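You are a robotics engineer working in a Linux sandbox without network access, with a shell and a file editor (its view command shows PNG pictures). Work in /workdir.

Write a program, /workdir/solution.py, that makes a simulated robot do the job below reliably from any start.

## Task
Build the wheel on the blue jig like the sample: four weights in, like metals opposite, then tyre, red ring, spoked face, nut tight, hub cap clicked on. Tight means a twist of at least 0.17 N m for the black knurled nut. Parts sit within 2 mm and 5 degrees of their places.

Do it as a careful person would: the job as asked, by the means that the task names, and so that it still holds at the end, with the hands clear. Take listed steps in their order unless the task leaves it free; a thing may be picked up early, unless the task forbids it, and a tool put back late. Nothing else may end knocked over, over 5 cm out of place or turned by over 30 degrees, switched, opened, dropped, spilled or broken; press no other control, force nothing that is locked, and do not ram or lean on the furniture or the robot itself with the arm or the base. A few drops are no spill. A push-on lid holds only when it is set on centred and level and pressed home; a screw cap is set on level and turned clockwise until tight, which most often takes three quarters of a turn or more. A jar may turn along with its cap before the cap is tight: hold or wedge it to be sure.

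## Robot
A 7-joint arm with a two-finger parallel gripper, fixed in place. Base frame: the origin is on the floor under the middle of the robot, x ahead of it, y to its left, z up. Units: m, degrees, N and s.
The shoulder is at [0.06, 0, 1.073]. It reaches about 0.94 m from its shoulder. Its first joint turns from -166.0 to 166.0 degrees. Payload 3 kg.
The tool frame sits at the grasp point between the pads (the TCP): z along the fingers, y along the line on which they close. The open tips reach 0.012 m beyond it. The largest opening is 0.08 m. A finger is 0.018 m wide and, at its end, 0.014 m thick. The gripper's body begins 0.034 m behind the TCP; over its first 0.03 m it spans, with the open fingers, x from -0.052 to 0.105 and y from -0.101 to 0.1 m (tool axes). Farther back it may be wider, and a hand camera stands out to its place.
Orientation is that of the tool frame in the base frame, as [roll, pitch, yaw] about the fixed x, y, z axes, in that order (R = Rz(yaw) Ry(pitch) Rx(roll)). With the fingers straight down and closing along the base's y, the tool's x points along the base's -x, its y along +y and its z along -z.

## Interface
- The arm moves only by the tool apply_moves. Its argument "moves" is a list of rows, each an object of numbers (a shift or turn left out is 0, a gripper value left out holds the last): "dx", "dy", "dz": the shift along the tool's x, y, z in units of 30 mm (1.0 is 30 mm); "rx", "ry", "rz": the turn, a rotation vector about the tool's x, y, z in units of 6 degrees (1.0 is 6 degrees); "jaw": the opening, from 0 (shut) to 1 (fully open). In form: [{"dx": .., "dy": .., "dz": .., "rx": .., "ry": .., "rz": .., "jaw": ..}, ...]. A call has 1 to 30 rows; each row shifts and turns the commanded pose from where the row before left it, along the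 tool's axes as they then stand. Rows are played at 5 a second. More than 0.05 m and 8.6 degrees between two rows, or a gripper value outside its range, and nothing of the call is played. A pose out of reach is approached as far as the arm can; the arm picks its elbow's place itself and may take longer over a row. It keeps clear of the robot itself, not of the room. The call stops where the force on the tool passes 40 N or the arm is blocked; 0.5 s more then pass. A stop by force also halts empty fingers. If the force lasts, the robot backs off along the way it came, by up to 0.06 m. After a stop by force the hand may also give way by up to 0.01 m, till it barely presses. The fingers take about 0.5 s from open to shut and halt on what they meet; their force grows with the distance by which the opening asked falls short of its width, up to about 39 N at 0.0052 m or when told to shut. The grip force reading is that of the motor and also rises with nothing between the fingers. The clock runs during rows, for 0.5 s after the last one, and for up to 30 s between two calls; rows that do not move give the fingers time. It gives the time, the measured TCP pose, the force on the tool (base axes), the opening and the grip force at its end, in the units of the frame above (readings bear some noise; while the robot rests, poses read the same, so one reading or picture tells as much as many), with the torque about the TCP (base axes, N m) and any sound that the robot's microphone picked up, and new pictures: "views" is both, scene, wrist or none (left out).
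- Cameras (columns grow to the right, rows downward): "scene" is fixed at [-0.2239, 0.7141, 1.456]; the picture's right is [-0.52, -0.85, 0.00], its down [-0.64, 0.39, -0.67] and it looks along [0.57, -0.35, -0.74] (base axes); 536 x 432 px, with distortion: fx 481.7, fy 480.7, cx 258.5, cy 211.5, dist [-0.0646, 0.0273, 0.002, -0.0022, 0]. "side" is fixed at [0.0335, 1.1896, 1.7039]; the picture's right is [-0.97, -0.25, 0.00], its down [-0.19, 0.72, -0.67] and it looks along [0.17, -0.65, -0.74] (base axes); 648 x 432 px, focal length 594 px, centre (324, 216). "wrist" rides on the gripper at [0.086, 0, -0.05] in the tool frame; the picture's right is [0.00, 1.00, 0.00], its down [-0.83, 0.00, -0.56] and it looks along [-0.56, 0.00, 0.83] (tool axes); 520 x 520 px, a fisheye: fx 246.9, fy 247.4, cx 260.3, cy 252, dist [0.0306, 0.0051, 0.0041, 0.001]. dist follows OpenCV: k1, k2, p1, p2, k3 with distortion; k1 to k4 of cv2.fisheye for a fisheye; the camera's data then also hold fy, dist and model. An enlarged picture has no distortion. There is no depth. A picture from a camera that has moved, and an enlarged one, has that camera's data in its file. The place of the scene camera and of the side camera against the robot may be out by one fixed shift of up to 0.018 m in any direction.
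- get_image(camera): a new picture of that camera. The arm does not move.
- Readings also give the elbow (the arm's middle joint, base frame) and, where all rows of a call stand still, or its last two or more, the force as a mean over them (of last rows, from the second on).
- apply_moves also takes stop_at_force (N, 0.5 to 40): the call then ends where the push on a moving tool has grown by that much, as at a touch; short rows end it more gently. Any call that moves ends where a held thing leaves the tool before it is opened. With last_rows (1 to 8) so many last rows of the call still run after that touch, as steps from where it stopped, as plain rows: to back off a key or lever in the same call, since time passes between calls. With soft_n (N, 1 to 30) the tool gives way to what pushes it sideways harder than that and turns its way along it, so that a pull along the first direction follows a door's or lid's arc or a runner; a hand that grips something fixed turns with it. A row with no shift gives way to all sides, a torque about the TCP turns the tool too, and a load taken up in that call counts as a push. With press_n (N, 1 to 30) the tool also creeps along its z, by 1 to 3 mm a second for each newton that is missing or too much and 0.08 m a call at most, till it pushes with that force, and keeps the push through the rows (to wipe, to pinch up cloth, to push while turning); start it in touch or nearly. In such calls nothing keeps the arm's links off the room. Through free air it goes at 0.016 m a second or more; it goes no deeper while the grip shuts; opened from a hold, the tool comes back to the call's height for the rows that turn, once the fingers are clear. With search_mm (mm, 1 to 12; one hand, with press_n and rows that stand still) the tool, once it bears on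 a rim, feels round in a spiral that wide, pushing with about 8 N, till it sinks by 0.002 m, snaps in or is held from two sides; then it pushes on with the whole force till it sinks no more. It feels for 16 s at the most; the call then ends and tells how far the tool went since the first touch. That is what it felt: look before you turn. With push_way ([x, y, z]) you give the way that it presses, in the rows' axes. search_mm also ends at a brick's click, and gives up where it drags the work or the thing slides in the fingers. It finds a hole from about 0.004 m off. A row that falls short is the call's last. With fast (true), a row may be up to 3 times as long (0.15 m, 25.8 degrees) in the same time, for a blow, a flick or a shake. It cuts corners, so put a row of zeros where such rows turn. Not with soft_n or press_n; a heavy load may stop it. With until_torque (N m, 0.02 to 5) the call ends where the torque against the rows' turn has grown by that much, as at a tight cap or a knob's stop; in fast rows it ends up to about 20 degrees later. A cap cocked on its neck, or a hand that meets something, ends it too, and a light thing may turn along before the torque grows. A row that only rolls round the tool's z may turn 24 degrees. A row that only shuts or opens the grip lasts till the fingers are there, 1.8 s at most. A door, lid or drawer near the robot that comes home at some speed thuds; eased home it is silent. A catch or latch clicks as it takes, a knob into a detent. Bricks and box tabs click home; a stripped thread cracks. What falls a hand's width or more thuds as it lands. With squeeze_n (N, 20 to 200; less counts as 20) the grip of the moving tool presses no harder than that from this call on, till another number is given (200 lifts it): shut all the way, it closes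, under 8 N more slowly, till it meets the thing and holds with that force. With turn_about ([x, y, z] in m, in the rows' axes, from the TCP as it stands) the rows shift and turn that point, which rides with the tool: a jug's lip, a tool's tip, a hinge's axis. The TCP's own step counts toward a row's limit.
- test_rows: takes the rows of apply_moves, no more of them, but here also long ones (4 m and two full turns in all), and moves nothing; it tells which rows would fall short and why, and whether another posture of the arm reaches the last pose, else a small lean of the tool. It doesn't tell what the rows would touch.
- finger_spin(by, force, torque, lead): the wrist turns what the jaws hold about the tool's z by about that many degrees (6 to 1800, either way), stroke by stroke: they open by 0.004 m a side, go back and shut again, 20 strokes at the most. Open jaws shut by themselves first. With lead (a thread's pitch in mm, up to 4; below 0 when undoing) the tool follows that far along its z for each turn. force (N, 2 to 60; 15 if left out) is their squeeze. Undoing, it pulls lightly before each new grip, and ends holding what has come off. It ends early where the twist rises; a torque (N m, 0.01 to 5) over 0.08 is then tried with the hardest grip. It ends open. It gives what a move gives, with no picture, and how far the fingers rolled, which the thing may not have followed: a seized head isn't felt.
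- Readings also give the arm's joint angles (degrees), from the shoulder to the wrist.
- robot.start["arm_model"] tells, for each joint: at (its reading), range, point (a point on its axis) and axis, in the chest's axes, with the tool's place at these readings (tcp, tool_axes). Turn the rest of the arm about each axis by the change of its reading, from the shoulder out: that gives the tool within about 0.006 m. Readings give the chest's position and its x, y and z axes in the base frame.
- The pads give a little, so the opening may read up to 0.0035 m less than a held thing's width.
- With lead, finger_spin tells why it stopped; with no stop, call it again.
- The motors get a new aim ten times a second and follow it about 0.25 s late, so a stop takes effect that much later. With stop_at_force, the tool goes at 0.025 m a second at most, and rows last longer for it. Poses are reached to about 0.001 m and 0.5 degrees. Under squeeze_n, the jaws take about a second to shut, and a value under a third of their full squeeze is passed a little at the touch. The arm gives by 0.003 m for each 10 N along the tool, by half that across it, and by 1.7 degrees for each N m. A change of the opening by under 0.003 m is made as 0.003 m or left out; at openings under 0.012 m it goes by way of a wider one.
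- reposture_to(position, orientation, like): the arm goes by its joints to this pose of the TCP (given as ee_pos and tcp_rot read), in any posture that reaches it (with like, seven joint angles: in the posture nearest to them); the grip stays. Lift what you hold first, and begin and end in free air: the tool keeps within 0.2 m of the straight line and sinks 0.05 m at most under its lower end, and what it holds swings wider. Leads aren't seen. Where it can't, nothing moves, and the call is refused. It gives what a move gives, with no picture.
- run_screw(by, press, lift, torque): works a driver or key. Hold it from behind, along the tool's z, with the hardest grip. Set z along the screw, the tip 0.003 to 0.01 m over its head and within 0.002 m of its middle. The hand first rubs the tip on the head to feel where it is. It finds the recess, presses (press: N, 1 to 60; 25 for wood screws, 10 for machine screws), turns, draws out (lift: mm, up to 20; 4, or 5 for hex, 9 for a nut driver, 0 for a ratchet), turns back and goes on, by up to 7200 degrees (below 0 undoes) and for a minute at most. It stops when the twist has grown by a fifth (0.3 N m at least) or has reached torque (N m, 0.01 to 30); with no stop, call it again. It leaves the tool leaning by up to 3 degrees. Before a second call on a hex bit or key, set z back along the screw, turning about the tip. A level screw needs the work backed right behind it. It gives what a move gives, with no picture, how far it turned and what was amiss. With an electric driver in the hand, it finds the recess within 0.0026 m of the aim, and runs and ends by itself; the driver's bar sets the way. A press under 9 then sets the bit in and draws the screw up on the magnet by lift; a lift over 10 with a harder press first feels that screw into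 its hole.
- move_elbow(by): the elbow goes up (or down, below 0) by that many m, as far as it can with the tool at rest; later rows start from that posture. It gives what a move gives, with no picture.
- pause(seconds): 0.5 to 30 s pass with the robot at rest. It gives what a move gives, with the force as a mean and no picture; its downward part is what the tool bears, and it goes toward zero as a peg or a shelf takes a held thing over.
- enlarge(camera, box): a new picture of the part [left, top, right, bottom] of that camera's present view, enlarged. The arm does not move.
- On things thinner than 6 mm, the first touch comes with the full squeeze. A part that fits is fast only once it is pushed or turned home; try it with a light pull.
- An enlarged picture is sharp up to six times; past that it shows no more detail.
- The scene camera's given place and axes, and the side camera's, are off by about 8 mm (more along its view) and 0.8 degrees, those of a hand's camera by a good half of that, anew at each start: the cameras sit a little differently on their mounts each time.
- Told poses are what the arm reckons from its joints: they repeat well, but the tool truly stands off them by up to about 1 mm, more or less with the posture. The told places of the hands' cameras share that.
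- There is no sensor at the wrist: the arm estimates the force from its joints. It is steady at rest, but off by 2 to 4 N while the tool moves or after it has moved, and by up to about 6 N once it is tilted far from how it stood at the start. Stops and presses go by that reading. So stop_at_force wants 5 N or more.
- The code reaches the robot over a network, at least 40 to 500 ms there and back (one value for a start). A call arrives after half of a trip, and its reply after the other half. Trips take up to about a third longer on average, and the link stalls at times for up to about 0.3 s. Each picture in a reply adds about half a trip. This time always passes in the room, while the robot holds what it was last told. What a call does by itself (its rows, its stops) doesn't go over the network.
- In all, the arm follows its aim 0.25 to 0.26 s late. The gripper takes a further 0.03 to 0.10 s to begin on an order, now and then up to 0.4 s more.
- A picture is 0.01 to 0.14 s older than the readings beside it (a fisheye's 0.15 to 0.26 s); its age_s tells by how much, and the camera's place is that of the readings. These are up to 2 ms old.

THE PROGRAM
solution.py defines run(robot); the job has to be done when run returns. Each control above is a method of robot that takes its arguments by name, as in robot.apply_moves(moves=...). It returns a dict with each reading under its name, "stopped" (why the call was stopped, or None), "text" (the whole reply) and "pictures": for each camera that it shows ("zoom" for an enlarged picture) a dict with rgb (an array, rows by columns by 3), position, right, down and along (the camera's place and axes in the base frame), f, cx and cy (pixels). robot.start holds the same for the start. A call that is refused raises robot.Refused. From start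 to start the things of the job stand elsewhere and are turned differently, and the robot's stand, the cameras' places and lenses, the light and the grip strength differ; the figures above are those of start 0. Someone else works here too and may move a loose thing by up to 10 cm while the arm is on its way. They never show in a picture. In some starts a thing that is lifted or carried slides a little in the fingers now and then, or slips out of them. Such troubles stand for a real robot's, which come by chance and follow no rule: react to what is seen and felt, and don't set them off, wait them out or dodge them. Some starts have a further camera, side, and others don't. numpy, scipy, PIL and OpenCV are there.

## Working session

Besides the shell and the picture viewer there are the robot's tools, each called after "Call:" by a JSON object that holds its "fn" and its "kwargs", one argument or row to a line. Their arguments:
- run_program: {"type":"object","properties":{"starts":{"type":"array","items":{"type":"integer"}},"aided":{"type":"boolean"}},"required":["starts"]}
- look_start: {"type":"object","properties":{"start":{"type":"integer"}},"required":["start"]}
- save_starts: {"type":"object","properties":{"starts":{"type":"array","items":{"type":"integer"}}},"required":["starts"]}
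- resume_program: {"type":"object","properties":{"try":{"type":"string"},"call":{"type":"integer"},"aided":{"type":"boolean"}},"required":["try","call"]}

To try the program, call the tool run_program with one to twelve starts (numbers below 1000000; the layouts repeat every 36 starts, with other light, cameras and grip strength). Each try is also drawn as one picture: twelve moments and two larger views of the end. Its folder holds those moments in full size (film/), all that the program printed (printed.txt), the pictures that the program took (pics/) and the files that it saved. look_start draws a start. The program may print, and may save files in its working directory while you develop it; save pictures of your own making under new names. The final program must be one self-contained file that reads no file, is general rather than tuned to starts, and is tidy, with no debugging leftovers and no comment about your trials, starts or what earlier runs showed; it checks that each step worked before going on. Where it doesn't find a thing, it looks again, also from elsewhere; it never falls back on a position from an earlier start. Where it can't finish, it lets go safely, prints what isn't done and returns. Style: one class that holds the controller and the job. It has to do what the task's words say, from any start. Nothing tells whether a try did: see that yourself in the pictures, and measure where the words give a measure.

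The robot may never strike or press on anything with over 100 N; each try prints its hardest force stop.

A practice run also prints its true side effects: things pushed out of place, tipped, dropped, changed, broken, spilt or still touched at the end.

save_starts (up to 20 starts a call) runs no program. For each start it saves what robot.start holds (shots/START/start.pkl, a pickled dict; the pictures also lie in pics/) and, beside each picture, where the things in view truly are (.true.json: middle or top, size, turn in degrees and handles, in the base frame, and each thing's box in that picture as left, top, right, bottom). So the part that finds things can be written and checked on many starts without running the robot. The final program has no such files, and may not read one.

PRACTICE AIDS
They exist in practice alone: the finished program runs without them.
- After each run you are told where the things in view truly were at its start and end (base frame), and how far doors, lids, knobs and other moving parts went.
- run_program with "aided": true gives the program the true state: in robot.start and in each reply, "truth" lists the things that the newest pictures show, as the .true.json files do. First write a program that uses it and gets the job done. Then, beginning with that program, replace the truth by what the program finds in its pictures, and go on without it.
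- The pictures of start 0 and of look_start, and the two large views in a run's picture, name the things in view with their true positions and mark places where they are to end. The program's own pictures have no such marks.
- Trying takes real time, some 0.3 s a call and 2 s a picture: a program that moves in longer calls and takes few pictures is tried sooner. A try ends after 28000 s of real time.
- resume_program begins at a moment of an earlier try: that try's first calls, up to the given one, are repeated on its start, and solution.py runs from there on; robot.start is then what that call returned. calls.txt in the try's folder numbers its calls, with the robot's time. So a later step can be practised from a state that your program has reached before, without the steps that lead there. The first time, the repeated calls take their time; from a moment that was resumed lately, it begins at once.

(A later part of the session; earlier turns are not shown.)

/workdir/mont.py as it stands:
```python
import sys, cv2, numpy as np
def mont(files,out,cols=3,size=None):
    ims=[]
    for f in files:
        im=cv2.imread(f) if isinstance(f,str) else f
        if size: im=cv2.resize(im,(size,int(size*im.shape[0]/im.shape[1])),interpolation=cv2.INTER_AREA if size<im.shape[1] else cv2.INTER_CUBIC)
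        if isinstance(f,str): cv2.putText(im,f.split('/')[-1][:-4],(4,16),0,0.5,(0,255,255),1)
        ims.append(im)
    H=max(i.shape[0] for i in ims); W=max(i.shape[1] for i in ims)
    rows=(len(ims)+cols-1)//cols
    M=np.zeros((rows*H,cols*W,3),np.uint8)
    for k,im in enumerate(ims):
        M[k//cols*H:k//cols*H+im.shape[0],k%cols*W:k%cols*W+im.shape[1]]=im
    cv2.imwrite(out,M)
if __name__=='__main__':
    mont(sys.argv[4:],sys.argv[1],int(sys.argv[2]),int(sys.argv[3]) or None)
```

```bash
cd /workdir && sed -n 1,380p src/e_job.py
```

```text
class WheelBuilder:
    """Drives the robot through the job. A step that goes wrong raises RuntimeError."""

    def __init__(self, robot):
        self.robot, self.reading = robot, robot.start
        self.lens = robot.start["pictures"]["wrist"]
        self.camera_on_tool = compose(inverse(self.tool), Pose(*view_of(self.lens)[1:]))
        self.mount, self.gains = np.zeros(6), white_balance(self.lens)
        self.wheel = self.bench = self.aim = self.last_seen = None
        self.stack, self.sample = [(BARREL, HERE)], []
        self.parts = [SimpleNamespace(key=key, kind=KINDS[key], seat=upright(np.r_[x, y, KINDS[key].seat] * MM),
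                                      pose=None, seen_at=None, handled=False, done=False)
                      for key, x, y in ORDER]
        self.bumps, self.misses = [], []
        self.holding = self.grip = self.held_width = None

    # ------------------------------------------------------------ moving

    @property
    def tool(self):
        axes = Rotation.from_euler("xyz", self.reading["tcp_rot"], degrees=True).as_matrix()
        return Pose(np.array(self.reading["ee_pos"]), axes)

    @property
    def held_pose(self):
        return compose(self.tool, inverse(self.grip))

    def rows_through(self, poses, pace):
        rows, last = [], self.tool
        for pose in poses:
            shift, twist = pose.at - last.at, turn_between(last.axes, pose.axes)
            count = max(1, int(np.ceil(max(np.linalg.norm(shift) / 0.046, np.linalg.norm(twist) / 8.2) / pace)))
            for i in range(count):
                step = np.r_[shift @ last.axes @ turn(twist * i / count) / 0.03, twist / 6] / count
                rows.append(dict(zip(("dx", "dy", "dz", "rx", "ry", "rz"), step.tolist())))
            last = pose
        return rows

    def play(self, poses, pace=1.0, rest=0, jaw=None, **options):
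        """Moves the tool through some poses; tells whether the move ran to its end."""
        rows = self.rows_through(poses, pace) + [{} for _ in range(rest)]
        if jaw is not None:
            rows[0]["jaw"] = float(np.clip(jaw / 0.08, 0, 1))
        if pace > 1:
            options["fast"] = True
        for first in range(0, len(rows), 30):
            self.reading = self.robot.apply_moves(moves=rows[first:first + 30], **options)
            if self.holding and self.reading["grip_width"] < self.held_width - 4 * MM:
                lost, self.holding = self.holding, None
                lost.seen_at = self.tool.at
                raise RuntimeError(f"the {lost.kind.name} slipped out of the fingers")
            if self.reading["stopped"]:
                return False
        return True

    def set_jaw(self, opening):
        self.play([], rest=1, jaw=opening)

    def rise(self, by):
        self.play([lifted(self.tool, by)])

    def feel_to(self, goal, force=7.0, rest=0):
        """Moves slowly to a pose and stops at a touch; tells how far over it the tool ended."""
        self.play([goal], rest=rest, stop_at_force=force)
        return self.tool.at[2] - goal.at[2]

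    def built(self):
        """The (shape, pose) of the barrel and of what is on it so far."""
        return [(shape, compose(self.wheel, place)) for shape, place in self.stack] if self.wheel else []

    def posts(self, but=None, more=()):
        """All known things as upright cylinders: x, y, radius and top."""
        things = self.built() + self.sample + list(more)
        things += [(part.kind.shape, part.pose) for part in self.parts if part.pose and part is not but]
        posts = [post for thing in things for post in posts_of(*thing)]
        return np.array(posts + [(0, 0, 2, BENCH)])

    def room_at(self, places, but=None):
        """How far some places on the bench are from all things and from its edge."""
        posts = self.posts(but)[:-1]
        room = (np.linalg.norm(places[:, None, :2] - posts[:, :2], axis=-1) - posts[:, 2]).min(1)
        return np.minimum(room, map_values(self.bench, self.bench.elbow_room, places))

    def lift_needed(self, tool):
        """How far the tool has to rise for the hand and its load to pass over everything near."""
        points = np.r_[finger_points(self.reading["grip_width"])[::5], BODY]
        if self.holding:
            shape, place = self.holding.kind.shape, inverse(self.grip)
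            rim = shape.radius * heading(np.arange(0, 360, 20))
            points = np.r_[points, place.at + np.r_[rim, rim + shape.height * UP] @ place.axes.T]
        points, posts = tool.at + points @ tool.axes.T, self.posts()
        near = np.linalg.norm(points[:, None, :2] - posts[:, :2], axis=-1) < posts[:, 2] + 25 * MM
        tops = (near * posts[:, 3]).max(1)
        if self.bench:
            tops = np.maximum(tops, BENCH + map_values(self.bench, self.bench.skyline, points))
        # Any loose part may have been moved under the way since it was seen.
        return float((np.maximum(tops, BENCH + TYRE.height - 2 * MM) - points[:, 2]).max() + 10 * MM)

    def over(self, tool):
        """The pose from which the tool can feel its way down to a pose near the bench."""
        return backed(tool, max(self.lift_needed(tool), 45 * MM))

    def route(self, goal, pace, bulge):
        """Poses along an arc round the robot, bent aside by a share of its length, to above the goal."""
        ends = []
        for pose in (self.tool, goal):
            _, lean = yaw_and_lean(pose.axes)
            ends.append(np.array([bearing(pose.at), apart(pose.at, SHOULDER), pose.at[2], swing(pose), lean]))
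        change = np.abs(ends[1] - ends[0])
        length = max(apart(self.tool.at, goal.at) / 0.04, (change[0] + np.hypot(*change[3:])) / 8)
        count, aside = int(length / pace) + 1, bulge * np.cross(UP, goal.at - self.tool.at)
        poses = [self.tool]
        for share in np.arange(1, count) / count:
            angle, radius, z, swung, lean = ends[0] + share * (ends[1] - ends[0])
            place = polar(angle, radius, max(z, 0.8)) + 4 * share * (1 - share) * aside
            poses.append(within_reach(Pose(place, hand_axes(angle + swung, lean))))
        poses.append(goal)
        floors = np.array([pose.at[2] + self.lift_needed(pose) for pose in poses])
        floors = np.max([floors, np.r_[floors[1:], 0], np.r_[0, floors[:-1]]], 0)
        return [Pose(np.r_[pose.at[:2], max(pose.at[2], floor)], pose.axes) for pose, floor in zip(poses, floors)]

    def carrying_route(self, goal):
        """The route that keeps a held part over the bare bench the most."""
        choices = []
        for bulge in (0, -0.15, 0.15, -0.3, 0.3):
            poses = self.route(goal, 1.0, bulge)
            room = self.room_at(compose(stacked(poses), inverse(self.grip)).at) - self.holding.kind.shape.radius
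            choices.append((ramp(room, 0.04, -0.01).sum() + 3 * abs(bulge), poses))
        return min(choices, key=lambda choice: choice[0])[1]

    def travel(self, goal, rest=2, **options):
        """Goes to a pose over the top of all things, and comes straight down on it."""
        # An elbow that has sagged to one side would meet the robot's body.
        if abs((self.reading["elbow"] - SHOULDER) @ heading(bearing(self.tool.at) + 90)) > 0.11:
            self.reading = self.robot.move_elbow(by=0.3)
        pace, poses = (1.0, self.carrying_route(goal)) if self.holding else (2.0, self.route(goal, 2.0, 0))
        if poses[0].at[2] > self.tool.at[2] + 3 * MM:
            self.play(poses[:1])
        lower = poses[-1].at[2] > goal.at[2] + 3 * MM
        arrived = self.play(poses[1:], pace, **({} if lower else dict(options, rest=rest)))
        if arrived and lower:
            arrived = self.play([goal], rest=rest, **options)
        if not arrived or np.linalg.norm(self.tool.at - goal.at) > 10 * MM:
            self.bumps.append(goal)
            raise RuntimeError("the arm didn't get where it was sent")

    # ------------------------------------------------------------ looking

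    def view(self, picture):
        """A wrist picture with its colours and its camera's pose corrected."""
        return view_of(dict(picture, rgb=np.uint8(np.clip(picture["rgb"] * self.gains, 0, 255))), self.mount)

    def views(self, pictures):
        return [self.view(picture) for picture in pictures]

    def zoom(self, place, radius):
        """An enlarged wrist picture of all within a radius of a place."""
        camera = nudged(compose(self.tool, self.camera_on_tool), self.mount)
        half = np.clip(self.lens["f"] * radius / np.linalg.norm(place - camera.at), 35, 150)
        centre = np.clip(project(View(self.lens, *camera), place), half, len(self.lens["rgb"]) - 1 - half)
        box = [int(v) for v in np.r_[centre - half, centre + half]]
        return self.view(self.robot.enlarge(camera="wrist", box=box)["pictures"]["zoom"])

    def screen(self, things=()):
        """A test for points that lie in the fingers or in some (shape, pose) things."""
        tool, opening = self.tool, self.reading["grip_width"]
        return lambda points: np.any([is_finger(tool, opening, points)]
                                     + [is_inside(*thing, points) for thing in things], 0)

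    def hover_over(self, place, aside=0.04, away=0.1, swung=360, lean=None, **options):
        """Brings a place into the wrist camera's view, `away` beyond the fingers."""
        if lean is None:
            lean = np.clip(150 * (apart(place, SHOULDER) - 0.6), 0, 35)
        axes = hand_axes(bearing(place) + swung, lean)
        goal = within_reach(Pose(place - axes @ np.array([aside, 0, away]), axes))
        self.travel(within_reach(Pose(goal.at + max(self.lift_needed(goal), 0) * UP, axes)), **options)

    def sweep(self, bearings):
        """Wide wrist pictures of the bench from high up, along some bearings from the robot."""
        pictures, radii = [], [0.47, 0.63, 0.79]
        for angle in (angle for angle in bearings if FREE_BEARINGS[0] < angle < FREE_BEARINGS[1]):
            for radius in radii:
                self.travel(Pose(polar(angle, radius, 0.99), hand_axes(angle, 15)), jaw=0.08, views="wrist")
                pictures.append(self.reading["pictures"]["wrist"])
            radii.reverse()
        return pictures

    def find_wheel(self):
        """Finds the barrel on its jig and measures the camera's mount on it; returns the pictures taken."""
        place, clear = bluest_spot(map(view_of, self.robot.start["pictures"].values()))
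        ahead = bearing(place if clear > 0.03 else self.tool.at)
        pictures = []
        for offsets in ((30, 15, 0, -15, -30), (-45, -60, -75), (45, 60, 75)):
            pictures += self.sweep([ahead + offset for offset in offsets])
            place, clear = bluest_spot(self.views(pictures))
            if clear > 0.3 and self.calibrate(np.r_[place[:2], FOOT]):
                return pictures
        raise RuntimeError("the barrel on the blue jig wasn't found")

    def calibrate(self, foot):
        self.wheel, spins, reach, sightings = upright(foot), range(0, 90, 10), 30, []
        for swung, lean, aside, away in ((360, 35, 0, 0.085), (360, 10, 0, 0.075), (270, 0, 0, 0.075),
                                         (180, 0, 0, 0.075), (180, 0, -0.06, 0.16)):
            self.hover_over(foot + 34 * MM * UP, aside, away, swung, lean, rest=3)
            view = self.zoom(foot + 34 * MM * UP, 0.05)
            guesses = [upright(foot + z * MM * UP, spin) for spin in spins for z in (0, -6, 6)]
            pose, quality = fit_pose(view, self.stack, guesses, (20, 20, 10, 2, 2, 10), reach, self.screen())
            if quality > 0.5:
                sightings.append((view, pose))
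                foot, spins, reach = np.r_[pose.at[:2], FOOT], [azimuth(pose.axes[:, 0])], 15
        if len(sightings) < 4:
            return False
        self.mount, wheel, _ = fit_mount(sightings)
        self.wheel = upright(wheel.at, (azimuth(wheel.axes[:, 0]) + 60) % 90 - 60)
        return True

    def sight(self, part, place, reach):
        """The pose of a loose part near a place on the bench, and how well it fits the picture."""
        shape = part.kind.shape
        view = self.zoom(place + shape.height / 2 * UP, max(shape.radius, 13 * MM) + (reach + 6) * MM)
        pose, quality = fit_loose(view, part.key, place, reach, self.screen())
        return settled(view, shape, pose), quality

    def wheel_in(self, view, thing):
        """The wheel's pose as a picture shows it past a (shape, pose) thing; the barrel has some play on the jig."""
        guesses = [nudged(self.wheel, (0, 0, 0, 0, 0, spin)) for spin in (0, -5, 5)]
        pose, quality = fit_pose(view, self.stack, guesses, (1, 1, 0.4, 0.1, 0.1, 4), 3, self.screen([thing]))
        return upright(pose.at, azimuth(pose.axes[:, 0])) if quality > 0.45 else self.wheel

    def look_twice(self, aim, place, radius, on_wheel=None):
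        """Wide views of a point from the side and from above, and close looks at a place near it.

        The arm stands a little off its told poses, so looks at a thing `on_wheel` are trued up on the wheel.
        """
        views, looks = [], []
        for swung, lean, aside in ((270, 0, -0.02), (360, 30, 0.01)):
            self.hover_over(aim, aside, 0.08, swung, lean, jaw=0.08, views="wrist")
            views.append(self.view(self.reading["pictures"]["wrist"]))
            close = self.zoom(place, radius)
            if on_wheel:
                close = close._replace(at=close.at + self.wheel.at - self.wheel_in(close, on_wheel).at)
            looks.append((close, self.screen(self.built())))
        return views, looks

    def fallen_pose(self, shape, aim, spot):
        return fit_fallen(self.look_twice(aim, spot, max(shape.radius, 0.013) + 0.02)[1], shape, spot)

    def examine(self, part, place):
        """Looks for a part at a place, from high up first; one that was handled near there may have tumbled."""
        shape = part.kind.shape
        for aside, away, lean in ((-0.02, 0.23, 15), (0.04, 0.1, None)):
            self.hover_over(place + shape.height * UP, aside, away, lean=lean)
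            pose, quality = self.sight(part, place, 14)
            if quality < 0.25:
                break
        if part.handled and apart(place, part.seen_at) < 0.2 and (quality < SEEN_WELL or part.key in ("nut", "cap")):
            spot = place + max(shape.height / 2, 10 * MM) * UP
            fallen = self.fallen_pose(shape, spot, spot)
            if fallen:
                return steadied(shape, fallen), 0.5
        return pose, quality

    def claim(self, part, spots):
        """Takes a close look at the likeliest spots, and gives the part the pose that fits best."""
        shape, near = part.kind.shape, self.wheel.at if part.seen_at is None else part.seen_at
        others = self.sample + [(other.kind.shape, other.pose) for other in self.parts if other.pose]
        taken = [(middle(*other), other[0].radius + 4 * MM) for other in others] + [(self.wheel.at, 0.03)]

        def is_free(place):
            return apart(place, SHOULDER) < 0.93 and all(apart(place, at) > radius for at, radius in taken)

        spots = sorted(spots, key=lambda spot: apart(spot[1], near) - spot[0])
        best, found = SEEN_WELL, None
        for place in [place for score, place in spots if score > 0.2 and is_free(place)][:4]:
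            pose, quality = self.examine(part, place)
            quality -= 0.1 * sum(apart(miss, middle(shape, pose)) < 0.012 for miss in self.misses)
            if quality > best and is_free(middle(shape, pose)):
                best, found = quality, pose
            if best > (0.6 if shape is WEIGHT else 0.44):
                break
        if found:
            part.pose, part.seen_at = found, found.at

    def claim_all(self, pictures):
        """Looks for all missing parts in some wide pictures; tells whether none is missing now."""
        missing = [part for part in self.parts if not part.pose]
        spots = candidates(self.views(pictures), {part.key for part in missing})
        for part in sorted(missing, key=lambda part: -part.kind.shape.radius):
            self.claim(part, spots[part.key])
        return all(part.pose for part in missing)

    def search(self, near=None):
        """Looks for the missing parts: round a place first, then over more and more of the bench."""
        pictures = []
        if near is not None:
            for aside in (-6, 6):
                self.hover_over(polar(bearing(near) + aside, apart(near, SHOULDER), BENCH), 0.05, 0.17,
                                jaw=0.08, views="wrist")
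                pictures.append(self.reading["pictures"]["wrist"])
            if self.claim_all(pictures):
                return
        for offsets in ((-22, -7, 8, 23, 38), (53, 68, -37, -52)):
            pictures += self.sweep([bearing(self.wheel.at) + offset for offset in offsets])
            if self.claim_all(pictures):
                return

    def pose_on_wheel(self, part):
        """Where a part is on the wheel, if it is there: over its seat, or where the wheel's look has changed."""
        shape, seat = part.kind.shape, compose(self.wheel, part.seat)
        top, radius = seat.at + shape.height * UP, max(shape.radius, 0.025) + 0.008
        views, looks = self.look_twice(self.aim, top, radius, (shape, seat))
        pose = fit_twice(looks, shape, [lifted(seat, z * MM) for z in (0, 4, 9, 14)], 4)
        if pose and pose.at[2] > seat.at[2] - 3 * MM:
            return pose, views
        spot, clear = changed_spot(self.last_seen, views, self.wheel.at, max(shape.radius, 0.01))
        return (self.fallen_pose(shape, self.aim, spot) if clear > 0.15 else None), views

    def find(self, part):
        """Makes sure of a part's pose; returns the views of the wheel, if it was looked for there."""
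        views = None
        if not part.pose and part.seen_at is not None and apart(part.seen_at, self.wheel.at) < 0.1:
            part.pose, views = self.pose_on_wheel(part)
        if not part.pose:
            self.search(part.seen_at)
        if not part.pose:
            part.seen_at = self.wheel.at
            raise RuntimeError(f"the {part.kind.name} wasn't found")
        return views

    def survey(self):
        """Finds the barrel, the finished sample, the loose parts and whatever else stands on the bench."""
        pictures = self.find_wheel()
        views, known = self.views(pictures), [(self.wheel.at, 0.06)]
        for _, place in candidates(views, ["sample"])["sample"][:1]:
            self.sample = [(part.kind.shape, compose(upright(place), part.seat)) for part in self.parts]
            known.append((place, 0.06))
        if not self.claim_all(pictures):
            self.search()
        known += [(resting_place(part.kind.shape, part.pose), part.kind.shape.radius + 12 * MM)
                  for part in self.parts if part.pose]
        self.bench = bench_map(views, known)
        self.aim = self.wheel.at + 55 * MM * UP
        self.last_seen, _ = self.look_twice(self.aim, self.aim, 0.03)

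    # ------------------------------------------------------------ planning

    def costs(self, tools, fingers, posts):
        """How awkward each tool pose is: endless if out of reach, over BLOCKED if the hand would touch something."""
        costs, reached = np.full(len(tools.at), np.inf), can_reach(tools)
        if not reached.any():
            return costs
        tools = pick(tools, reached)
        tips, body = (tools.at[:, None] + points @ tools.axes.transpose(0, 2, 1) for points in (fingers, BODY))
        gap = np.minimum(clearance(tips, posts[:-1]), clearance(body, posts) - 2 * MM)
        lack = np.max([0.4 * MM - gap, BENCH + 0.5 * MM - tips[..., 2].min(1), MM - spare_reach(tools) / 2.5], 0)
        tips = tips[:, ::3]
        room = np.where(tips[..., 2] < BENCH + 16 * MM, map_values(self.bench, self.bench.room, tips), 1).min(1)
        tips_sunk, body_sunk, rims_sunk = (
            (BENCH + map_values(self.bench, layer, points) - points[..., 2]).max(1) for layer, points in
            ((self.bench.heights, tips), (self.bench.heights, body), (self.bench.rims, body)))
        bumped = sum((apart(tools.at, bump.at) < 0.02) * (tools.at[:, 2] < bump.at[2] + MM)
                     * (ramp((tools.axes * bump.axes).sum((1, 2)), 2.9, 3)
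                        + ramp(np.abs(tools.axes[..., 1] @ bump.axes[:, 1]), 0.5, 1)) for bump in self.bumps)
        costs[reached] = (8 * ramp(gap, 6 * MM, 0) ** 2 + 12 * ramp(room, 16 * MM, 6 * MM) + 15 * bumped
                          + 12 * ramp(tips_sunk, -3 * MM, 3 * MM) + 4 * ramp(body_sunk, -3 * MM, 20 * MM)
                          + 20 * ramp(rims_sunk, 0, 12 * MM) + 200 * tools.axes[:, 2, 1] ** 2
                          + 4 * ramp(spare_reach(tools), 15 * MM, 0) ** 2 + ((swing(tools) - 300) / 250) ** 2
                          + BLOCKED * (lack > 0) * (1 + lack / MM))
        return costs

    def best_pose(self, poses, grip, fingers, posts, like=None):
        """Of a part's possible poses, the one where a grip suits the arm best, and its cost.

        A part that isn't upright costs extra, and so does a hand that is turned away from the axes `like`.
        """
        tools, quarters = compose(poses, grip), tilt(poses) / 90
        costs = self.costs(tools, fingers, posts) + 28 * quarters.round() + 70 * np.abs(quarters - quarters.round())
        if like is not None:
```

```bash
cd /workdir && sed -n 381,760p src/e_job.py
```

```text
            costs += 20 * np.linalg.norm(tools.axes - like, axis=(1, 2))
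        return pick(poses, costs.argmin()), costs.min()

    def plan(self, part, goals, more=()):
        """The best grip that takes a part from where it is to one of some goal poses, or None."""
        shape, pose, postures = part.kind.shape, part.pose, [HERE]
        grips = standing_grips(part.kind, is_small(shape)) if tilt(pose) < STEEPEST else []
        if is_small(shape) and tilt(pose) > 25:
            grips += fallen_grips(part.kind)
        if is_small(shape) and tilt(pose) < 1:
            postures += [nudged(HERE, (0, 0, 2.5, rolled, 0, 0)) for rolled in (-7, 7)]
        elif shape is WEIGHT:
            postures.append(resting(WEIGHT, 180))
        starts = compose(pose, all_round(np.zeros(3), 6, postures))
        posts, best = self.posts(part, more), SimpleNamespace(cost=BLOCKED)
        for grip in sorted(grips, key=lambda grip: grip.cost):
            if grip.cost < best.cost:
                start, taking = self.best_pose(starts, grip.pose, finger_points(grip.width * MM, 9 * MM), posts)
                if grip.cost + taking < best.cost:
                    goal, leaving = self.best_pose(goals, grip.pose, finger_points(grip.width * MM, 4 * MM), posts)
                    if grip.cost + taking + leaving < best.cost:
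                        best = SimpleNamespace(cost=grip.cost + taking + leaving, grip=grip, start=start, goal=goal)
        return best if best.cost < BLOCKED else None

    def bench_goals(self, part, near):
        """The poses in which a part may be let go at a few roomy places, in easy reach and clear of the wheel."""
        shape, grid = part.kind.shape, self.bench.grid[::4, ::4].reshape(-1, 3)
        moved, from_wheel, from_robot = (apart(grid, place) for place in (near, self.wheel.at, SHOULDER))
        merit = (np.minimum(self.room_at(grid, part), 0.09) - 0.1 * moved - 0.1 * from_wheel - 0.05 * (moved < 0.06)
                 - (np.abs(from_wheel - 0.3) > 0.13) - (np.abs(from_robot - 0.63) > 0.14))
        spots = []
        while len(spots) < 4:
            spots.append(grid[merit.argmax()])
            merit[apart(grid, spots[-1]) < 0.06] -= 1
        tippings = (0, -8, 8, 82, 90, 98, 180) if is_small(shape) else (0,)
        return all_round(spots, 15, [resting(shape, tipped) for tipped in tippings])

    def on_wheel(self, part, height):
        """The place on the wheel for a part's underside, `height` mm over the barrel's foot."""
        return compose(self.wheel, upright(np.r_[part.seat.at[:2], height * MM])).at

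    def wheel_goals(self, part):
        """The poses in which a part may be let go on the wheel; at arm's length a weight may go in tipped."""
        postures = [HERE]
        if part.kind.shape is WEIGHT and apart(self.wheel.at, SHOULDER) > 0.83:
            postures += [nudged(HERE, (0, 0, 2.5, *7 * heading(way))) for way in range(0, 360, 45)]
        return all_round(self.on_wheel(part, part.kind.release), 3, postures)

    # ------------------------------------------------------------ handling

    def approach(self, part, goals):
        """Brings the open hand over a part for a grip that suits one of some goals; returns that plan, or None."""
        shape = part.kind.shape
        for _ in range(4):
            plan = self.plan(part, goals)
            if not plan:
                return None
            self.travel(self.over(compose(plan.start, plan.grip.pose)), jaw=(plan.grip.width + 9) * MM)
            place = resting_place(shape, part.pose)
            if tilt(part.pose) > 1 or place[2] > BENCH + 7 * MM:
                return plan
            part.pose, quality = self.sight(part, place, 8)
            if quality < SEEN_WELL:
                break
            shift = resting_place(shape, part.pose) - place
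            if np.linalg.norm(shift) < 4 * MM and tilt(part.pose) < 1:
                plan.start = Pose(plan.start.at + shift, plan.start.axes)
                return plan
        part.pose = None
        raise RuntimeError(f"the {part.kind.name} is no longer where it was")

    def take(self, part, goals):
        """Picks a part up with a grip that suits one of some goals; tells whether there is such a grip."""
        plan = self.approach(part, goals)
        if not plan:
            return False
        grip, grasp, part.handled = plan.grip, compose(plan.start, plan.grip.pose), True
        if self.feel_to(grasp) > 1.5 * MM and self.feel_to(grasp, 10) > np.clip(grip.held - 3, 2, 4) * MM:
            self.bumps.append(self.tool)
            part.pose, part.seen_at = None, grasp.at
            raise RuntimeError(f"the hand met something beside the {part.kind.name}")
        self.set_jaw(0)
        part.pose, part.seen_at, self.held_width = None, grasp.at, self.reading["grip_width"]
        if not -3.5 < self.held_width / MM - grip.width < 1.5:
            self.misses.append(middle(part.kind.shape, plan.start))
            self.set_jaw((grip.width + 9) * MM)
            raise RuntimeError(f"the fingers didn't close on the {part.kind.name}")
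        # Shutting has centred the part between the fingers.
        in_hand = compose(inverse(self.tool), plan.start)
        in_hand.at[1] = inverse(grip.pose).at[1]
        self.holding, self.grip = part, inverse(in_hand)
        return True

    def check_grip(self):
        """Measures how the held part has slid and swivelled in the fingers; tells whether it is in them."""
        shape, pose, best = self.holding.kind.shape, self.held_pose, (None, 0.0)
        view = self.zoom(middle(shape, pose), max(shape.radius, 13 * MM) + 13 * MM)
        hinge, is_screen = hinge_of(self.tool, pose), self.screen(self.built())
        on_hinge = compose(inverse(hinge), pose)
        if len(visible_edges(view, [(shape, on_hinge)], hinge, is_screen)[0]) < 2 * FEW_EDGES:
            return True
        # A weight is too slim to tell its distance by its size.
        spread = (0.2 if shape is WEIGHT else 3, 0.7, 2, 1.5, 5, 0)
        for swivels in (range(-12, 13, 6), range(-70, 71, 10)):
            guesses = [nudged(hinge, (0, 0, slid, 0, swivel, 0))
                       for slid in (0, -4, -8) for swivel in sorted(swivels, key=abs)]
            found = fit_pose(view, [(shape, on_hinge)], guesses, spread, 7, is_screen)
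            if found[1] > best[1] + 0.05:
                best = found
            if best[1] > 0.5:
                break
        if best[1] > 0.33:
            self.grip = compose(inverse(compose(best[0], on_hinge)), self.tool)
        return best[1] > 0.25

    def let_go(self, by=4):
        self.holding = None
        self.set_jaw(self.reading["grip_width"] + by * MM)

    def put_down(self, goals):
        """Sets the held part on the bench in one of some poses."""
        part = self.holding
        for _ in range(2):
            goal, _ = self.best_pose(goals, self.grip, finger_points(self.held_width, 9 * MM), self.posts())
            self.travel(self.over(compose(goal, self.grip)))
            self.check_grip()
            if np.linalg.norm(turn_between(goal.axes, self.held_pose.axes)) < 7:
                break
        *place, height = resting_place(part.kind.shape, self.held_pose)
        self.feel_to(lifted(self.tool, BENCH - height - 1.5 * MM), force=5)
        part.seen_at = np.r_[place, BENCH]
        part.pose = upright(part.seen_at) if tilt(self.held_pose) < 45 else None
        self.let_go(8)
        self.rise(40 * MM)

    def move_away(self, part):
        """Moves a part to a roomy place, turning it as far toward upright as the arm can; tells whether it could."""
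        goals = self.bench_goals(part, part.pose.at)
        taken = self.take(part, goals)
        if taken:
            self.put_down(goals)
        return taken

    def set_aside(self, part):
        """Moves a part away, and before that the loose parts that hem it in."""
        def gap(other):
            return apart(middle(other.kind.shape, other.pose), place) - other.kind.shape.radius

        place = middle(part.kind.shape, part.pose)
        others = [other for other in self.parts if other.pose and not other.done and other is not part]
        neighbours = takewhile(lambda other: gap(other) < 0.07, sorted(others, key=gap))
        while not self.move_away(part):
            if not any(map(self.move_away, neighbours)):
                part.pose = None
                raise RuntimeError(f"the hand can't get at the {part.kind.name}")

    def make_room(self, part):
        """Moves a part away in good time if the growing wheel would hem it in."""
        self.find(part)
        earlier = [(other.kind.shape, compose(self.wheel, other.seat))
                   for other in takewhile(lambda other: other is not part, self.parts)]
        if earlier and apart(part.pose.at, self.wheel.at) < 0.16:
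            now, later = (self.plan(part, self.wheel_goals(part), more) for more in ((), earlier))
            if not later or now and later.cost > now.cost + 12:
                self.set_aside(part)

    def fetch(self, part):
        """Picks a part up so that it can be put on the wheel, moving it elsewhere first if need be."""
        for _ in range(6):
            self.find(part)
            if tilt(part.pose) < STEEPEST and self.take(part, self.wheel_goals(part)):
                return
            self.set_aside(part)
        raise RuntimeError(f"no grip takes the {part.kind.name} to the wheel")

    # ------------------------------------------------------------ building

    def line_up(self, part):
        """Brings the held part just over its place; returns the tool's pose for letting it go."""
        kind, tool = part.kind, None
        over = BARREL.height + (13 - kind.release) * MM
        fingers = finger_points(self.held_width, 5 * MM)
        for _ in range(5):
            goal, cost = self.best_pose(self.wheel_goals(part), self.grip, fingers, self.posts(), tool and tool.axes)
            if cost > 2.6 * BLOCKED:
                break
            before, tool = tool, compose(goal, self.grip)
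            if before and np.linalg.norm(turn_between(before.axes, tool.axes)) < 4 and apart(before.at, tool.at) < 4 * MM:
                return tool
            self.travel(lifted(tool, over))
            if not self.check_grip():
                break
            self.wheel = self.wheel_in(self.zoom(self.wheel.at + 40 * MM * UP, 0.042), (kind.shape, self.held_pose))
        raise RuntimeError(f"the {kind.name} sits badly in the fingers")

    def is_in(self, part):
        """Whether the held part has gone far enough into its place to be let go."""
        self.check_grip()
        miss = (self.held_pose.at - self.on_wheel(part, part.kind.release)) / MM
        tipped = part.kind.shape is WEIGHT and tilt(self.held_pose) > 4
        return miss[2] < (5 if tipped else 3) and np.hypot(*miss[:2]) < 4 and tilt(self.held_pose) < 10

    def insert(self, part):
        """Lowers the held part into its place, feeling for the way in where it catches."""
        kind = part.kind
        for _ in range(3):
            tool = self.line_up(part)
            self.play([lifted(tool, (kind.entry + 7 - kind.release) * MM)])
            self.feel_to(lifted(tool, (kind.entry + 2 - kind.release) * MM))
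            caught = self.feel_to(tool) > 1.5 * MM
            if self.is_in(part):
                return
            if caught:
                self.play([], rest=10, press_n=8, search_mm=3, push_way=(-UP @ self.tool.axes).tolist())
                if self.is_in(part):
                    return
        raise RuntimeError(f"the {kind.name} didn't go into its place")

    def press(self, part, opening, force):
        """Presses a part home with both finger tips, `opening` mm apart."""
        place, choices = self.on_wheel(part, part.kind.seat + 4) + part.kind.shape.height * UP, []
        for lean in (0, 10, 17, 24, 30, 36):
            grip = Pose(-lowest_edge(lean), hand_axes(0, lean))
            pose, cost = self.best_pose(all_round(place), grip, finger_points(opening * MM), self.posts(part))
            choices.append((cost + (lean / 12) ** 2, compose(pose, grip)))
        tool = min(choices, key=lambda choice: choice[0])[1]
        self.travel(lifted(tool, 22 * MM), rest=0, jaw=opening * MM)
        self.feel_to(lifted(tool, -(5 + 0.4 * force) * MM), force)
        self.rise(30 * MM)

    def longest_stroke(self, nut):
        """Tool poses for the longest clockwise stroke round the seated nut that the arm can make."""
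        seats, strokes = all_round(self.on_wheel(nut, nut.kind.seat), STROKE_STEP), []
        for grip in standing_grips(nut.kind, shallow=False):
            tools = compose(seats, grip.pose)
            free = self.costs(tools, finger_points(NUT_OPENING), self.posts(nut)) < BLOCKED
            for is_free, run in groupby(np.argsort(-swing(tools)), key=free.item):
                stroke = [pick(tools, index) for index in run][:36]
                if is_free and len(stroke) > 5:
                    strokes.append((np.log(len(stroke)) - grip.cost / 12, stroke))
        if not strokes:
            raise RuntimeError("the hand can't turn the nut")
        return max(strokes, key=lambda entry: entry[0])[1]

    def twist(self, poses, pace):
        """Grips the nut, turns it through some poses and lets go; tells the twist that it took at the end."""
        if not self.play([self.tool, *poses], pace, jaw=0):
            raise RuntimeError("the hand was stopped while it turned the nut")
        if self.reading["grip_width"] < 20 * MM:
            raise RuntimeError("the nut isn't between the fingers")
        gripping = self.reading["torque"][2]
        self.set_jaw(NUT_OPENING)
        return gripping - self.reading["torque"][2]

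    def screw_down(self, nut):
        """Turns the nut down the stud, stroke by stroke; tells whether it was felt to be tight."""
        stroke, proud = self.longest_stroke(nut), self.miss(nut)[2]
        drops = THREAD_PITCH * STROKE_STEP / 360 * np.arange(len(stroke))
        # A hand that points straight down only rolls, which it may do fast, and can stay higher over the face.
        stride, lowest = (3, 1.2) if abs(yaw_and_lean(stroke[0].axes)[1]) < 1 else (1, 0)
        self.travel(lifted(stroke[0], max(proud, lowest) * MM), jaw=NUT_OPENING)
        nut.pose = None
        while proud > -3 * THREAD_PITCH:
            # Jaws that slip round a tight nut rock the wheel, so strokes near the seat are short and slow.
            if proud < drops[-1] + 0.3:
                stroke, drops, stride = stroke[:13], drops[:13], 1
            poses = [lifted(tool, max(proud - drop, lowest) * MM) for tool, drop in zip(stroke, drops)]
            # The knurl makes the twist come and go, so it is felt at several angles.
            twists = [self.twist([pose], 1) for pose in poses[1:5]] if proud < -0.3 * THREAD_PITCH else []
            self.twist(poses[:len(twists):-stride][::-1], stride)
            proud -= drops[-1]
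            if twists and max(twists) >= TIGHT and np.mean(twists) >= TIGHT / 2:
                # The barrel has turned along through its play on the jig: it is set square again.
                self.twist([compose(nudged(self.wheel, (0, 0, 0, 0, 0, 4.5)), compose(inverse(self.wheel), self.tool))], 1)
                return True
            if not self.play([lifted(tool, max(proud, lowest) * MM) for tool in stroke[:-1:stride][::-1]], stride):
                raise RuntimeError("the hand was stopped on its way back round the nut")
        return False

    def miss(self, part):
        """How far a part is from its seat, in mm."""
        return (part.pose.at - compose(self.wheel, part.seat).at) / MM

    def is_seated(self, part):
        """Whether a part is home; those that are only laid in are drawn down by the nut in the end."""
        miss = self.miss(part)
        return (np.hypot(*miss[:2]) < 2.5 and -3 < miss[2] < (1.8 if part.key in DRIVEN_HOME else 2.7)
                and tilt(part.pose) < (8 if is_small(part.kind.shape) else 4))

    def is_started(self, part):
        """Whether a part sits over its seat so that pressing or turning will bring it home."""
        return (part.key in DRIVEN_HOME and np.hypot(*self.miss(part)[:2]) < 3
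                and tilt(part.pose) < (15 if is_small(part.kind.shape) else 5))

    def fit_part(self, part):
        """Puts a part on the wheel, or goes on with one that is there already, and checks how it sits."""
        kind = part.kind
        self.find(part)
        if not self.is_seated(part) and not self.is_started(part):
            self.fetch(part)
            self.insert(part)
            if part.key == "cap":
                self.feel_to(lifted(self.tool, -14 * MM), 25)
            self.let_go()
            part.pose = upright(self.on_wheel(part, kind.release))
            self.rise(30 * MM)
        elif part.key == "tyre":
            self.press(part, 62, 20)
        elif part.key == "cap":
            self.press(part, 0, 28)
        part.seen_at = self.wheel.at
        holds = part.key != "nut" or self.screw_down(part)
        part.pose = None
        views = self.find(part)
        if not self.is_seated(part):
            raise RuntimeError(f"the {kind.name} doesn't sit in its place")
        self.stack.append((kind.shape, part.seat))
        part.pose, part.done, self.last_seen = compose(self.wheel, part.seat), holds, views
        if not holds:
            print(f"The nut is down, but its twist wasn't felt to reach {TIGHT} N m.")

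    def free_hand(self):
        """Leaves the hand empty and over all things."""
        if self.holding:
            self.put_down(self.bench_goals(self.holding, self.tool.at))
        elif self.reading["grip_force"] > 5:
            self.let_go()
        self.rise(max(self.lift_needed(self.tool), 5 * MM))

    def reposture(self, angle, radius, z, swung=180.0):
        """Goes by the joints to a place round the robot, with the fingers down and the elbow up."""
        first = min(angle, 150.0)
        self.reading = self.robot.reposture_to(position=polar(angle, radius, z).tolist(),
                                               orientation=[180.0, 0.0, angle + swung],
                                               like=[first, 0.0, angle - first, 120.0, 0.0, 60.0, 180.0 - swung])

    def straighten(self):
        """Brings the arm into a plain posture high over the bench; one that is hooked round the mast backs out."""
        angle = float(bearing(self.tool.at) + 150) % 360 - 150
        self.play([within_reach(lifted(self.tool, max(1.03 - self.tool.at[2], 0)))])
        for detour in [[]] + [ROUND_THE_MAST] * 2 * (angle > 100):
            with suppress(self.robot.Refused):
                for place in detour:
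                    self.reposture(*place)
                return self.reposture(min(angle, 70.0), 0.52, 1.05, 300.0)

    def persist(self, step, *what, tries=6):
        """Tries a step until it works."""
        for attempt in range(1, tries + 1):
            try:
                self.free_hand()
                if attempt > 1 or not self.wheel:
                    self.straighten()
                return step(*what)
            except (RuntimeError, self.robot.Refused) as trouble:
                if attempt == tries:
                    raise
                print(f"Trying again: {trouble}")

    def build(self):
        try:
            self.persist(self.survey, tries=3)
            for part in self.parts:
                self.persist(self.make_room, part)
            for part in self.parts:
                self.persist(self.fit_part, part)
        except (RuntimeError, self.robot.Refused) as trouble:
            print(f"Giving up: {trouble}")
        try:
            self.persist(self.rise, 50 * MM)
        except (RuntimeError, self.robot.Refused) as trouble:
            print(f"The hand may not be clear: {trouble}")
        left = [part.kind.name for part in self.parts if not part.done]
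        print("Not done: " + ", ".join(left) if left else "The wheel is built.")
```

```bash
cd /workdir && cat off.py; cat src/z_dev.py | head -130; ls runs/056_start170 | wc -l; ls runs/056_start170/pics | head; cat runs/056_start170/printed.txt | head -60
```

```text
import glob, pickle, sys
exec(''.join(open('src/'+f+'.py').read() for f in ('a_geo','b_vis','c_map','d_plan','e_job')))
from mont import mont
np.set_printoptions(precision=1, suppress=True, linewidth=200)
def loadf(f):
    d=pickle.load(open(f,'rb')); pic=dict(d['pic'],rgb=cv2.imdecode(d['pic']['rgb'],1)); v=View(pic,*d['cam'])
    tool=Pose(*d['tool']); return d,v,(lambda p: is_finger(tool,d['opening'],p))
def sightings(run):
    out=[]
    for i in range(5):
        try: d,v,scr=loadf(f'runs/{run}/f{i:03d}.pkl')
        except FileNotFoundError: break
        if d['q']>0.5 and abs(d['group'][0][0]-BARREL.height)<1e-6: out.append((v,Pose(*d['pose'])))
    return out
def errs_of(run):
    errs=[]
    for l in open(f'runs/{run}/log.txt'):
        if l.startswith('FOUND') and 'err' in l:
            e=np.array([float(x) for x in l.split('err [')[1].split(']')[0].split()])
            if np.abs(e).max()<5: errs.append(e)
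    return np.array(errs)
def load(run):
    d=pickle.load(open(f'runs/{run}/survey.pkl','rb')); b=WheelBuilder(SimpleNamespace(start=pickle.load(open('shots/0/start.pkl','rb'))))
    b.bench=SimpleNamespace(**d['bench']); b.wheel=Pose(*d['wheel'])
    for p,q in zip(b.parts,d['parts']): p.pose=q and Pose(*q)
    return b
def picture(b):
    h=b.bench.heights; im=np.zeros(h.shape+(3,),np.uint8)+60
    cols={16:(0,200,0),24:(0,200,200),34:(0,140,255),46:(0,0,255),60:(200,0,200),80:(255,0,0),110:(255,200,0),160:(255,255,255)}
    for k,c in cols.items(): im[np.abs(h/MM-k)<0.5]=c
    im[(b.bench.elbow_room==0)&(h==0)]=20
    im=cv2.resize(im,None,fx=3,fy=3,interpolation=cv2.INTER_NEAREST); o=b.bench.grid[0,0,:2]
    for x,y,r,t in b.posts()[:-1]: cv2.circle(im,tuple(np.int32((np.array([x,y])-o)/MM)),int(r/MM),(255,255,255),1)
    cv2.circle(im,tuple(np.int32((SHOULDER[:2]-o)/MM)),890,(150,150,150),1)
    c=np.int32((b.wheel.at[:2]-o)/MM); im=cv2.copyMakeBorder(im,600,600,600,600,0)
    return im[c[1]+600-300:c[1]+600+300,c[0]+600-450:c[0]+600+250][::-1].copy()
def show(x):
    if not x: return 'None'
    a = compose(x.start, x.grip.pose); g = compose(x.goal, x.grip.pose)
    return f'cost {x.cost:.0f} (grip {x.grip.cost:.0f}) w {x.grip.width:.0f} lean {yaw_and_lean(a.axes)[1]:.0f}>{yaw_and_lean(g.axes)[1]:.0f} sw {swing(a):.0f}>{swing(g):.0f} tilt {tilt(x.start):.0f}>{tilt(x.goal):.0f} to {x.goal.at[:2]/MM}'


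import functools, pickle, traceback, time
np.set_printoptions(precision=1, suppress=True, linewidth=200)
LOG = open('log.txt', 'w'); FITS = []; CUR = []
def log(*a):
    print(*a, file=LOG, flush=True)
_fit = fit_pose
def fit_pose(view, group, guesses, spread, reach, is_screen):
    pose, q = _fit(view, group, guesses, spread, reach, is_screen)
    b = CUR[0]; n = len(FITS); FITS.append(0)
    p, w = visible_edges(view, group, pose, is_screen)
    im = view.picture['rgb'][..., ::-1].copy()
    if len(p):
        px, nn = edge_pixels(view, pose, p, w); o, s = snap(slopes(view.picture['rgb'], 1.0), px, nn, 1.5)
        for u, oo, ss in zip(px, o, s):
            cv2.circle(im, tuple(np.int32(u * 16)), 16, (0, 255, 0) if ss > 0.4 and abs(oo) < 1.2 else (255, 0, 255), -1, cv2.LINE_AA, 4)
    cv2.imwrite(f'f{n:03d}.jpg', im, [cv2.IMWRITE_JPEG_QUALITY, 85])
    d = compose(inverse(guesses[0]), pose)
    log(f'      fit {n} q={q:.2f} n={len(p)} d', d.at / MM, turn_between(np.eye(3), d.axes))
    pic = dict(view.picture, rgb=cv2.imencode('.png', view.picture['rgb'])[1])
    pickle.dump(dict(pic=pic, cam=tuple(view[1:]), group=[(s.height, tuple(p)) for s, p in group], guesses=[tuple(g) for g in guesses], spread=spread, reach=reach,
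                     tool=tuple(b.tool), opening=b.reading['grip_width'], pose=tuple(pose), q=q), open(f'f{n:03d}.pkl', 'wb'))
    return pose, q
def brief(x):
    if isinstance(x, SimpleNamespace) and hasattr(x, 'key'): return x.key
    if isinstance(x, SimpleNamespace) and hasattr(x, 'grip'):
        a = compose(x.start, x.grip.pose); g = compose(x.goal, x.grip.pose)
        return f'cost {x.cost:.0f} w {x.grip.width:.0f} held {x.grip.held:.1f} lean {yaw_and_lean(a.axes)[1]:.0f}>{yaw_and_lean(g.axes)[1]:.0f} roll {np.degrees(a.axes[2,1]):.0f} sw {swing(a):.0f}>{swing(g):.0f} tilt {tilt(x.start):.0f}>{tilt(x.goal):.0f}'
    if isinstance(x, Pose): return f'{x.at / MM} t{tilt(x):.0f}' if x.at.ndim == 1 else ""
    if isinstance(x, tuple): return ' '.join(brief(v) for v in x)
    if isinstance(x, (float, np.floating)): return f'{x:.4g}'
    if isinstance(x, (list, np.ndarray)): return ''
    return str(x)[:40]
def wrap(name, pre):
    f = getattr(WheelBuilder, name)
    @functools.wraps(f)
    def g(self, *a, **k):
        if pre: log(f"{self.reading['clock']:.0f}s c{self.robot.n} > {name}", brief(a))
        r = f(self, *a, **k)
        if not pre or r is not None: log(f'   {name}', '' if pre else brief(a), '->', brief(r))
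        return r
    setattr(WheelBuilder, name, g)
for n in 'fit_part move_away put_down screw_down search press'.split():
    if hasattr(WheelBuilder, n): wrap(n, True)
for n in 'plan sight'.split(): wrap(n, False)
TW = []
_tw = WheelBuilder.twist
def tw(self, *a): r = _tw(self, *a); TW.append(f"{round(r * 100)}{'' if len(a[0]) < 2 else '|'}"); return r
WheelBuilder.twist = tw
_sd = WheelBuilder.screw_down
def sd(self, *a):
    try: return _sd(self, *a)
    finally: log("twists", *TW[-14:]); TW.clear()
WheelBuilder.screw_down = sd
NAMES = dict(brass='brass wheel', steel='steel wheel', tyre='crawler tyre', ring='bead ring', face='spoked', nut='knurled', cap='hub cap')
def truth(self, part, near):
    ts = [t for t in self.robot.truth.values() if NAMES[part.key] in t['name']]
    if not ts: return ''
    t = min(ts, key=lambda t: np.linalg.norm(np.array(t['centre']) - near))
    return f"TRUE {(np.array(t['centre']) - self.wheel.at) / MM} t{t['tilt']} err {(near - np.array(t['centre'])) / MM}"
_cs = changed_spot
def changed_spot(b, a, foot, size):
    r = _cs(b, a, foot, size); log('   changed', (r[0] - foot) / MM, round(r[1], 2))
    pickle.dump(([tuple(v) for v in b], [tuple(v) for v in a], foot, size), open(f'ch{len(FITS):03d}.pkl', 'wb')); return r
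_fd = WheelBuilder.find
def fd(self, part):
    if part.pose: return _fd(self, part)
    try: return _fd(self, part)
    finally:
        if part.pose:
            m = middle(part.kind.shape, part.pose)
            log('FOUND', part.key, self.miss(part), f't{tilt(part.pose):.1f}', f'f{len(FITS) - 1}', truth(self, part, m))
        else: log('LOST', part.key, truth(self, part, self.wheel.at))
WheelBuilder.find = fd
_in = WheelBuilder.is_in
def ii(self, part):
    r = _in(self, part); m = (self.held_pose.at - self.on_wheel(part, part.kind.release)) / MM
    if not r or np.abs(m).max() > 1.5: log('   is_in', r, m, round(tilt(self.held_pose), 1))
    return r
WheelBuilder.is_in = ii
_ls = WheelBuilder.longest_stroke
def ls(self, nut):
    s = _ls(self, nut); log('stroke', len(s), 'lean', round(yaw_and_lean(s[0].axes)[1]), 'swings', round(swing(s[0])), round(swing(s[-1]))); return s
WheelBuilder.longest_stroke = ls
_sv = WheelBuilder.survey
def sv(self):
    _sv(self); log('wheel', self.wheel.at / MM, round(apart(self.wheel.at, SHOULDER), 3), round(azimuth(self.wheel.axes[:, 0])))
    pickle.dump(dict(bench=vars(self.bench), wheel=tuple(self.wheel), parts=[p.pose and tuple(p.pose) for p in self.parts]), open('survey.pkl', 'wb'))
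WheelBuilder.survey = sv
_cg = WheelBuilder.check_grip
def cg(self):
    g = self.grip; r = _cg(self); d = compose(g, inverse(self.grip))
    if np.linalg.norm(d.at) > 1.8 * MM or tilt(d) > 3 or not r: log('   GRIP moved', r, d.at / MM, round(tilt(d), 1), f'f{len(FITS) - 1}')
    return r
WheelBuilder.check_grip = cg
class Spy:
    def __init__(s, r): s.r = r; s.n = 0; s.truth = {}; s.start = r.start; s.Refused = r.Refused
    def __getattr__(s, name):
        def call(**k):
            s.n += 1; r = INJECT(s, name, k) or getattr(s.r, name)(**k)
            if r.get('truth') and r.get('pictures'):
                seen = {t['name'] for t in r['truth']}
                s.truth = {**{a: t for a, t in s.truth.items() if t['name'] not in seen}, **{(t['name'], i): t for i, t in enumerate(r['truth'])}}
            if name != 'enlarge':
                heard = [l for l in r['text'].split('\n') if l.startswith(('heard', 'search', 'felt'))]
                opts = {a: b for a, b in k.items() if a in ('press_n', 'until_torque') or a == 'stop_at_force' and b > 7}
                if r['stopped'] or heard or opts or VERBOSE or max(np.abs(r['ft_force'])) > 8:
                    log(f"      c{s.n} {opts} at", np.array(r['ee_pos']) / MM, 'F', r['ft_force'], 'T', r['torque'], 'w', r['grip_width'], r['grip_force'], (r['stopped'] or '')[:110], heard or '', r['tcp_rot'] if VERBOSE or 'until_torque' in opts else '', r.get('heard', ''))
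            return r
        return call
VERBOSE = False
INJECT = lambda *a: None
_print = print
def print(*a, **k):
    _print(*a, **k)
    if 'file' not in k: log('PRINT', *a)
def run(robot):
    b = WheelBuilder(Spy(robot)); CUR.append(b)
    try: b.build()
    except Exception: traceback.print_exc(file=LOG); print(traceback.format_exc()[-400:])
    log('mount', b.mount, 'wheel', b.wheel and b.wheel.at / MM, 'cpu', time.process_time()); LOG.flush()
97
000_scene.json
000_scene.png
000_side.json
000_side.png
000_wrist.json
000_wrist.png
005_wrist.json
005_wrist.png
006_wrist.json
006_wrist.png
Trying again: the barrel on the blue jig wasn't found
Trying again: the barrel on the blue jig wasn't found
Giving up: the barrel on the blue jig wasn't found
Not done: brass weight, brass weight, steel weight, steel weight, tyre, red ring, spoked face, nut, hub cap
```

```bash
cd /workdir && grep fit runs/056_start170/log.txt | head -20; python3 -c "
exec(open('off.py').read())
ims=[cv2.imread(f'runs/056_start170/f{i:03d}.jpg') for i in range(10)]
mont(ims,'m.png',5,330)
"
```

```text
      fit 0 q=0.24 n=613 d [16.5 21.8  3.9] [ 2.8 -2.4  3.3]
      fit 1 q=0.34 n=541 d [14.4 21.9 -6.8] [ 0.2 -0.1  0.3]
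      fit 2 q=0.78 n=746 d [ 8.5 24.  -6.3] [ 0.  -0.1  0.5]
      fit 3 q=0.74 n=738 d [ 3.2  5.3 -6. ] [-0.1 -0.2 -0. ]
      fit 4 q=0.75 n=759 d [ 0.2 -0.1 -6.1] [-0.  -0.2  0. ]
      fit 5 q=0.27 n=614 d [ 8.8 23.5 10.8] [ 4.3 -1.1  9.3]
      fit 6 q=0.21 n=544 d [  9.   24.3 -10.8] [1.  0.3 4.6]
      fit 7 q=0.77 n=745 d [ 4.5 28.1 -6.2] [ 0.1 -0.1  0.5]
      fit 8 q=0.75 n=738 d [ 3.   5.2 -6.1] [-0.1 -0.2 -0. ]
      fit 9 q=0.74 n=759 d [ 0.2  0.  -6.2] [-0.  -0.2  0. ]
      fit 10 q=0.24 n=613 d [ 8.7 24.3  8.5] [ 4.2 -0.2  9.4]
      fit 11 q=0.20 n=553 d [ 8.9 24.7 -9.8] [ 1.  -0.5 -3. ]
      fit 12 q=0.77 n=746 d [ 4.3 28.1 -6.3] [ 0.1 -0.1  0.5]
      fit 13 q=0.75 n=738 d [ 3.4  5.1 -6.1] [-0.1 -0.2 -0.1]
      fit 14 q=0.74 n=759 d [ 0.2 -0.1 -6.5] [-0.1 -0.2  0. ]
      fit 15 q=0.27 n=615 d [16.5 22.2  3.9] [ 3.  -2.4  4.8]
      fit 16 q=0.34 n=540 d [14.5 22.  -6.8] [ 0.1 -0.1  0.4]
      fit 17 q=0.78 n=747 d [ 8.5 24.4 -6.5] [ 0.1 -0.1  0.5]
      fit 18 q=0.75 n=738 d [ 3.1  4.9 -6.1] [-0.1 -0.2 -0. ]
      fit 19 q=0.75 n=759 d [ 0.   0.2 -6.2] [-0.  -0.2  0. ]
```

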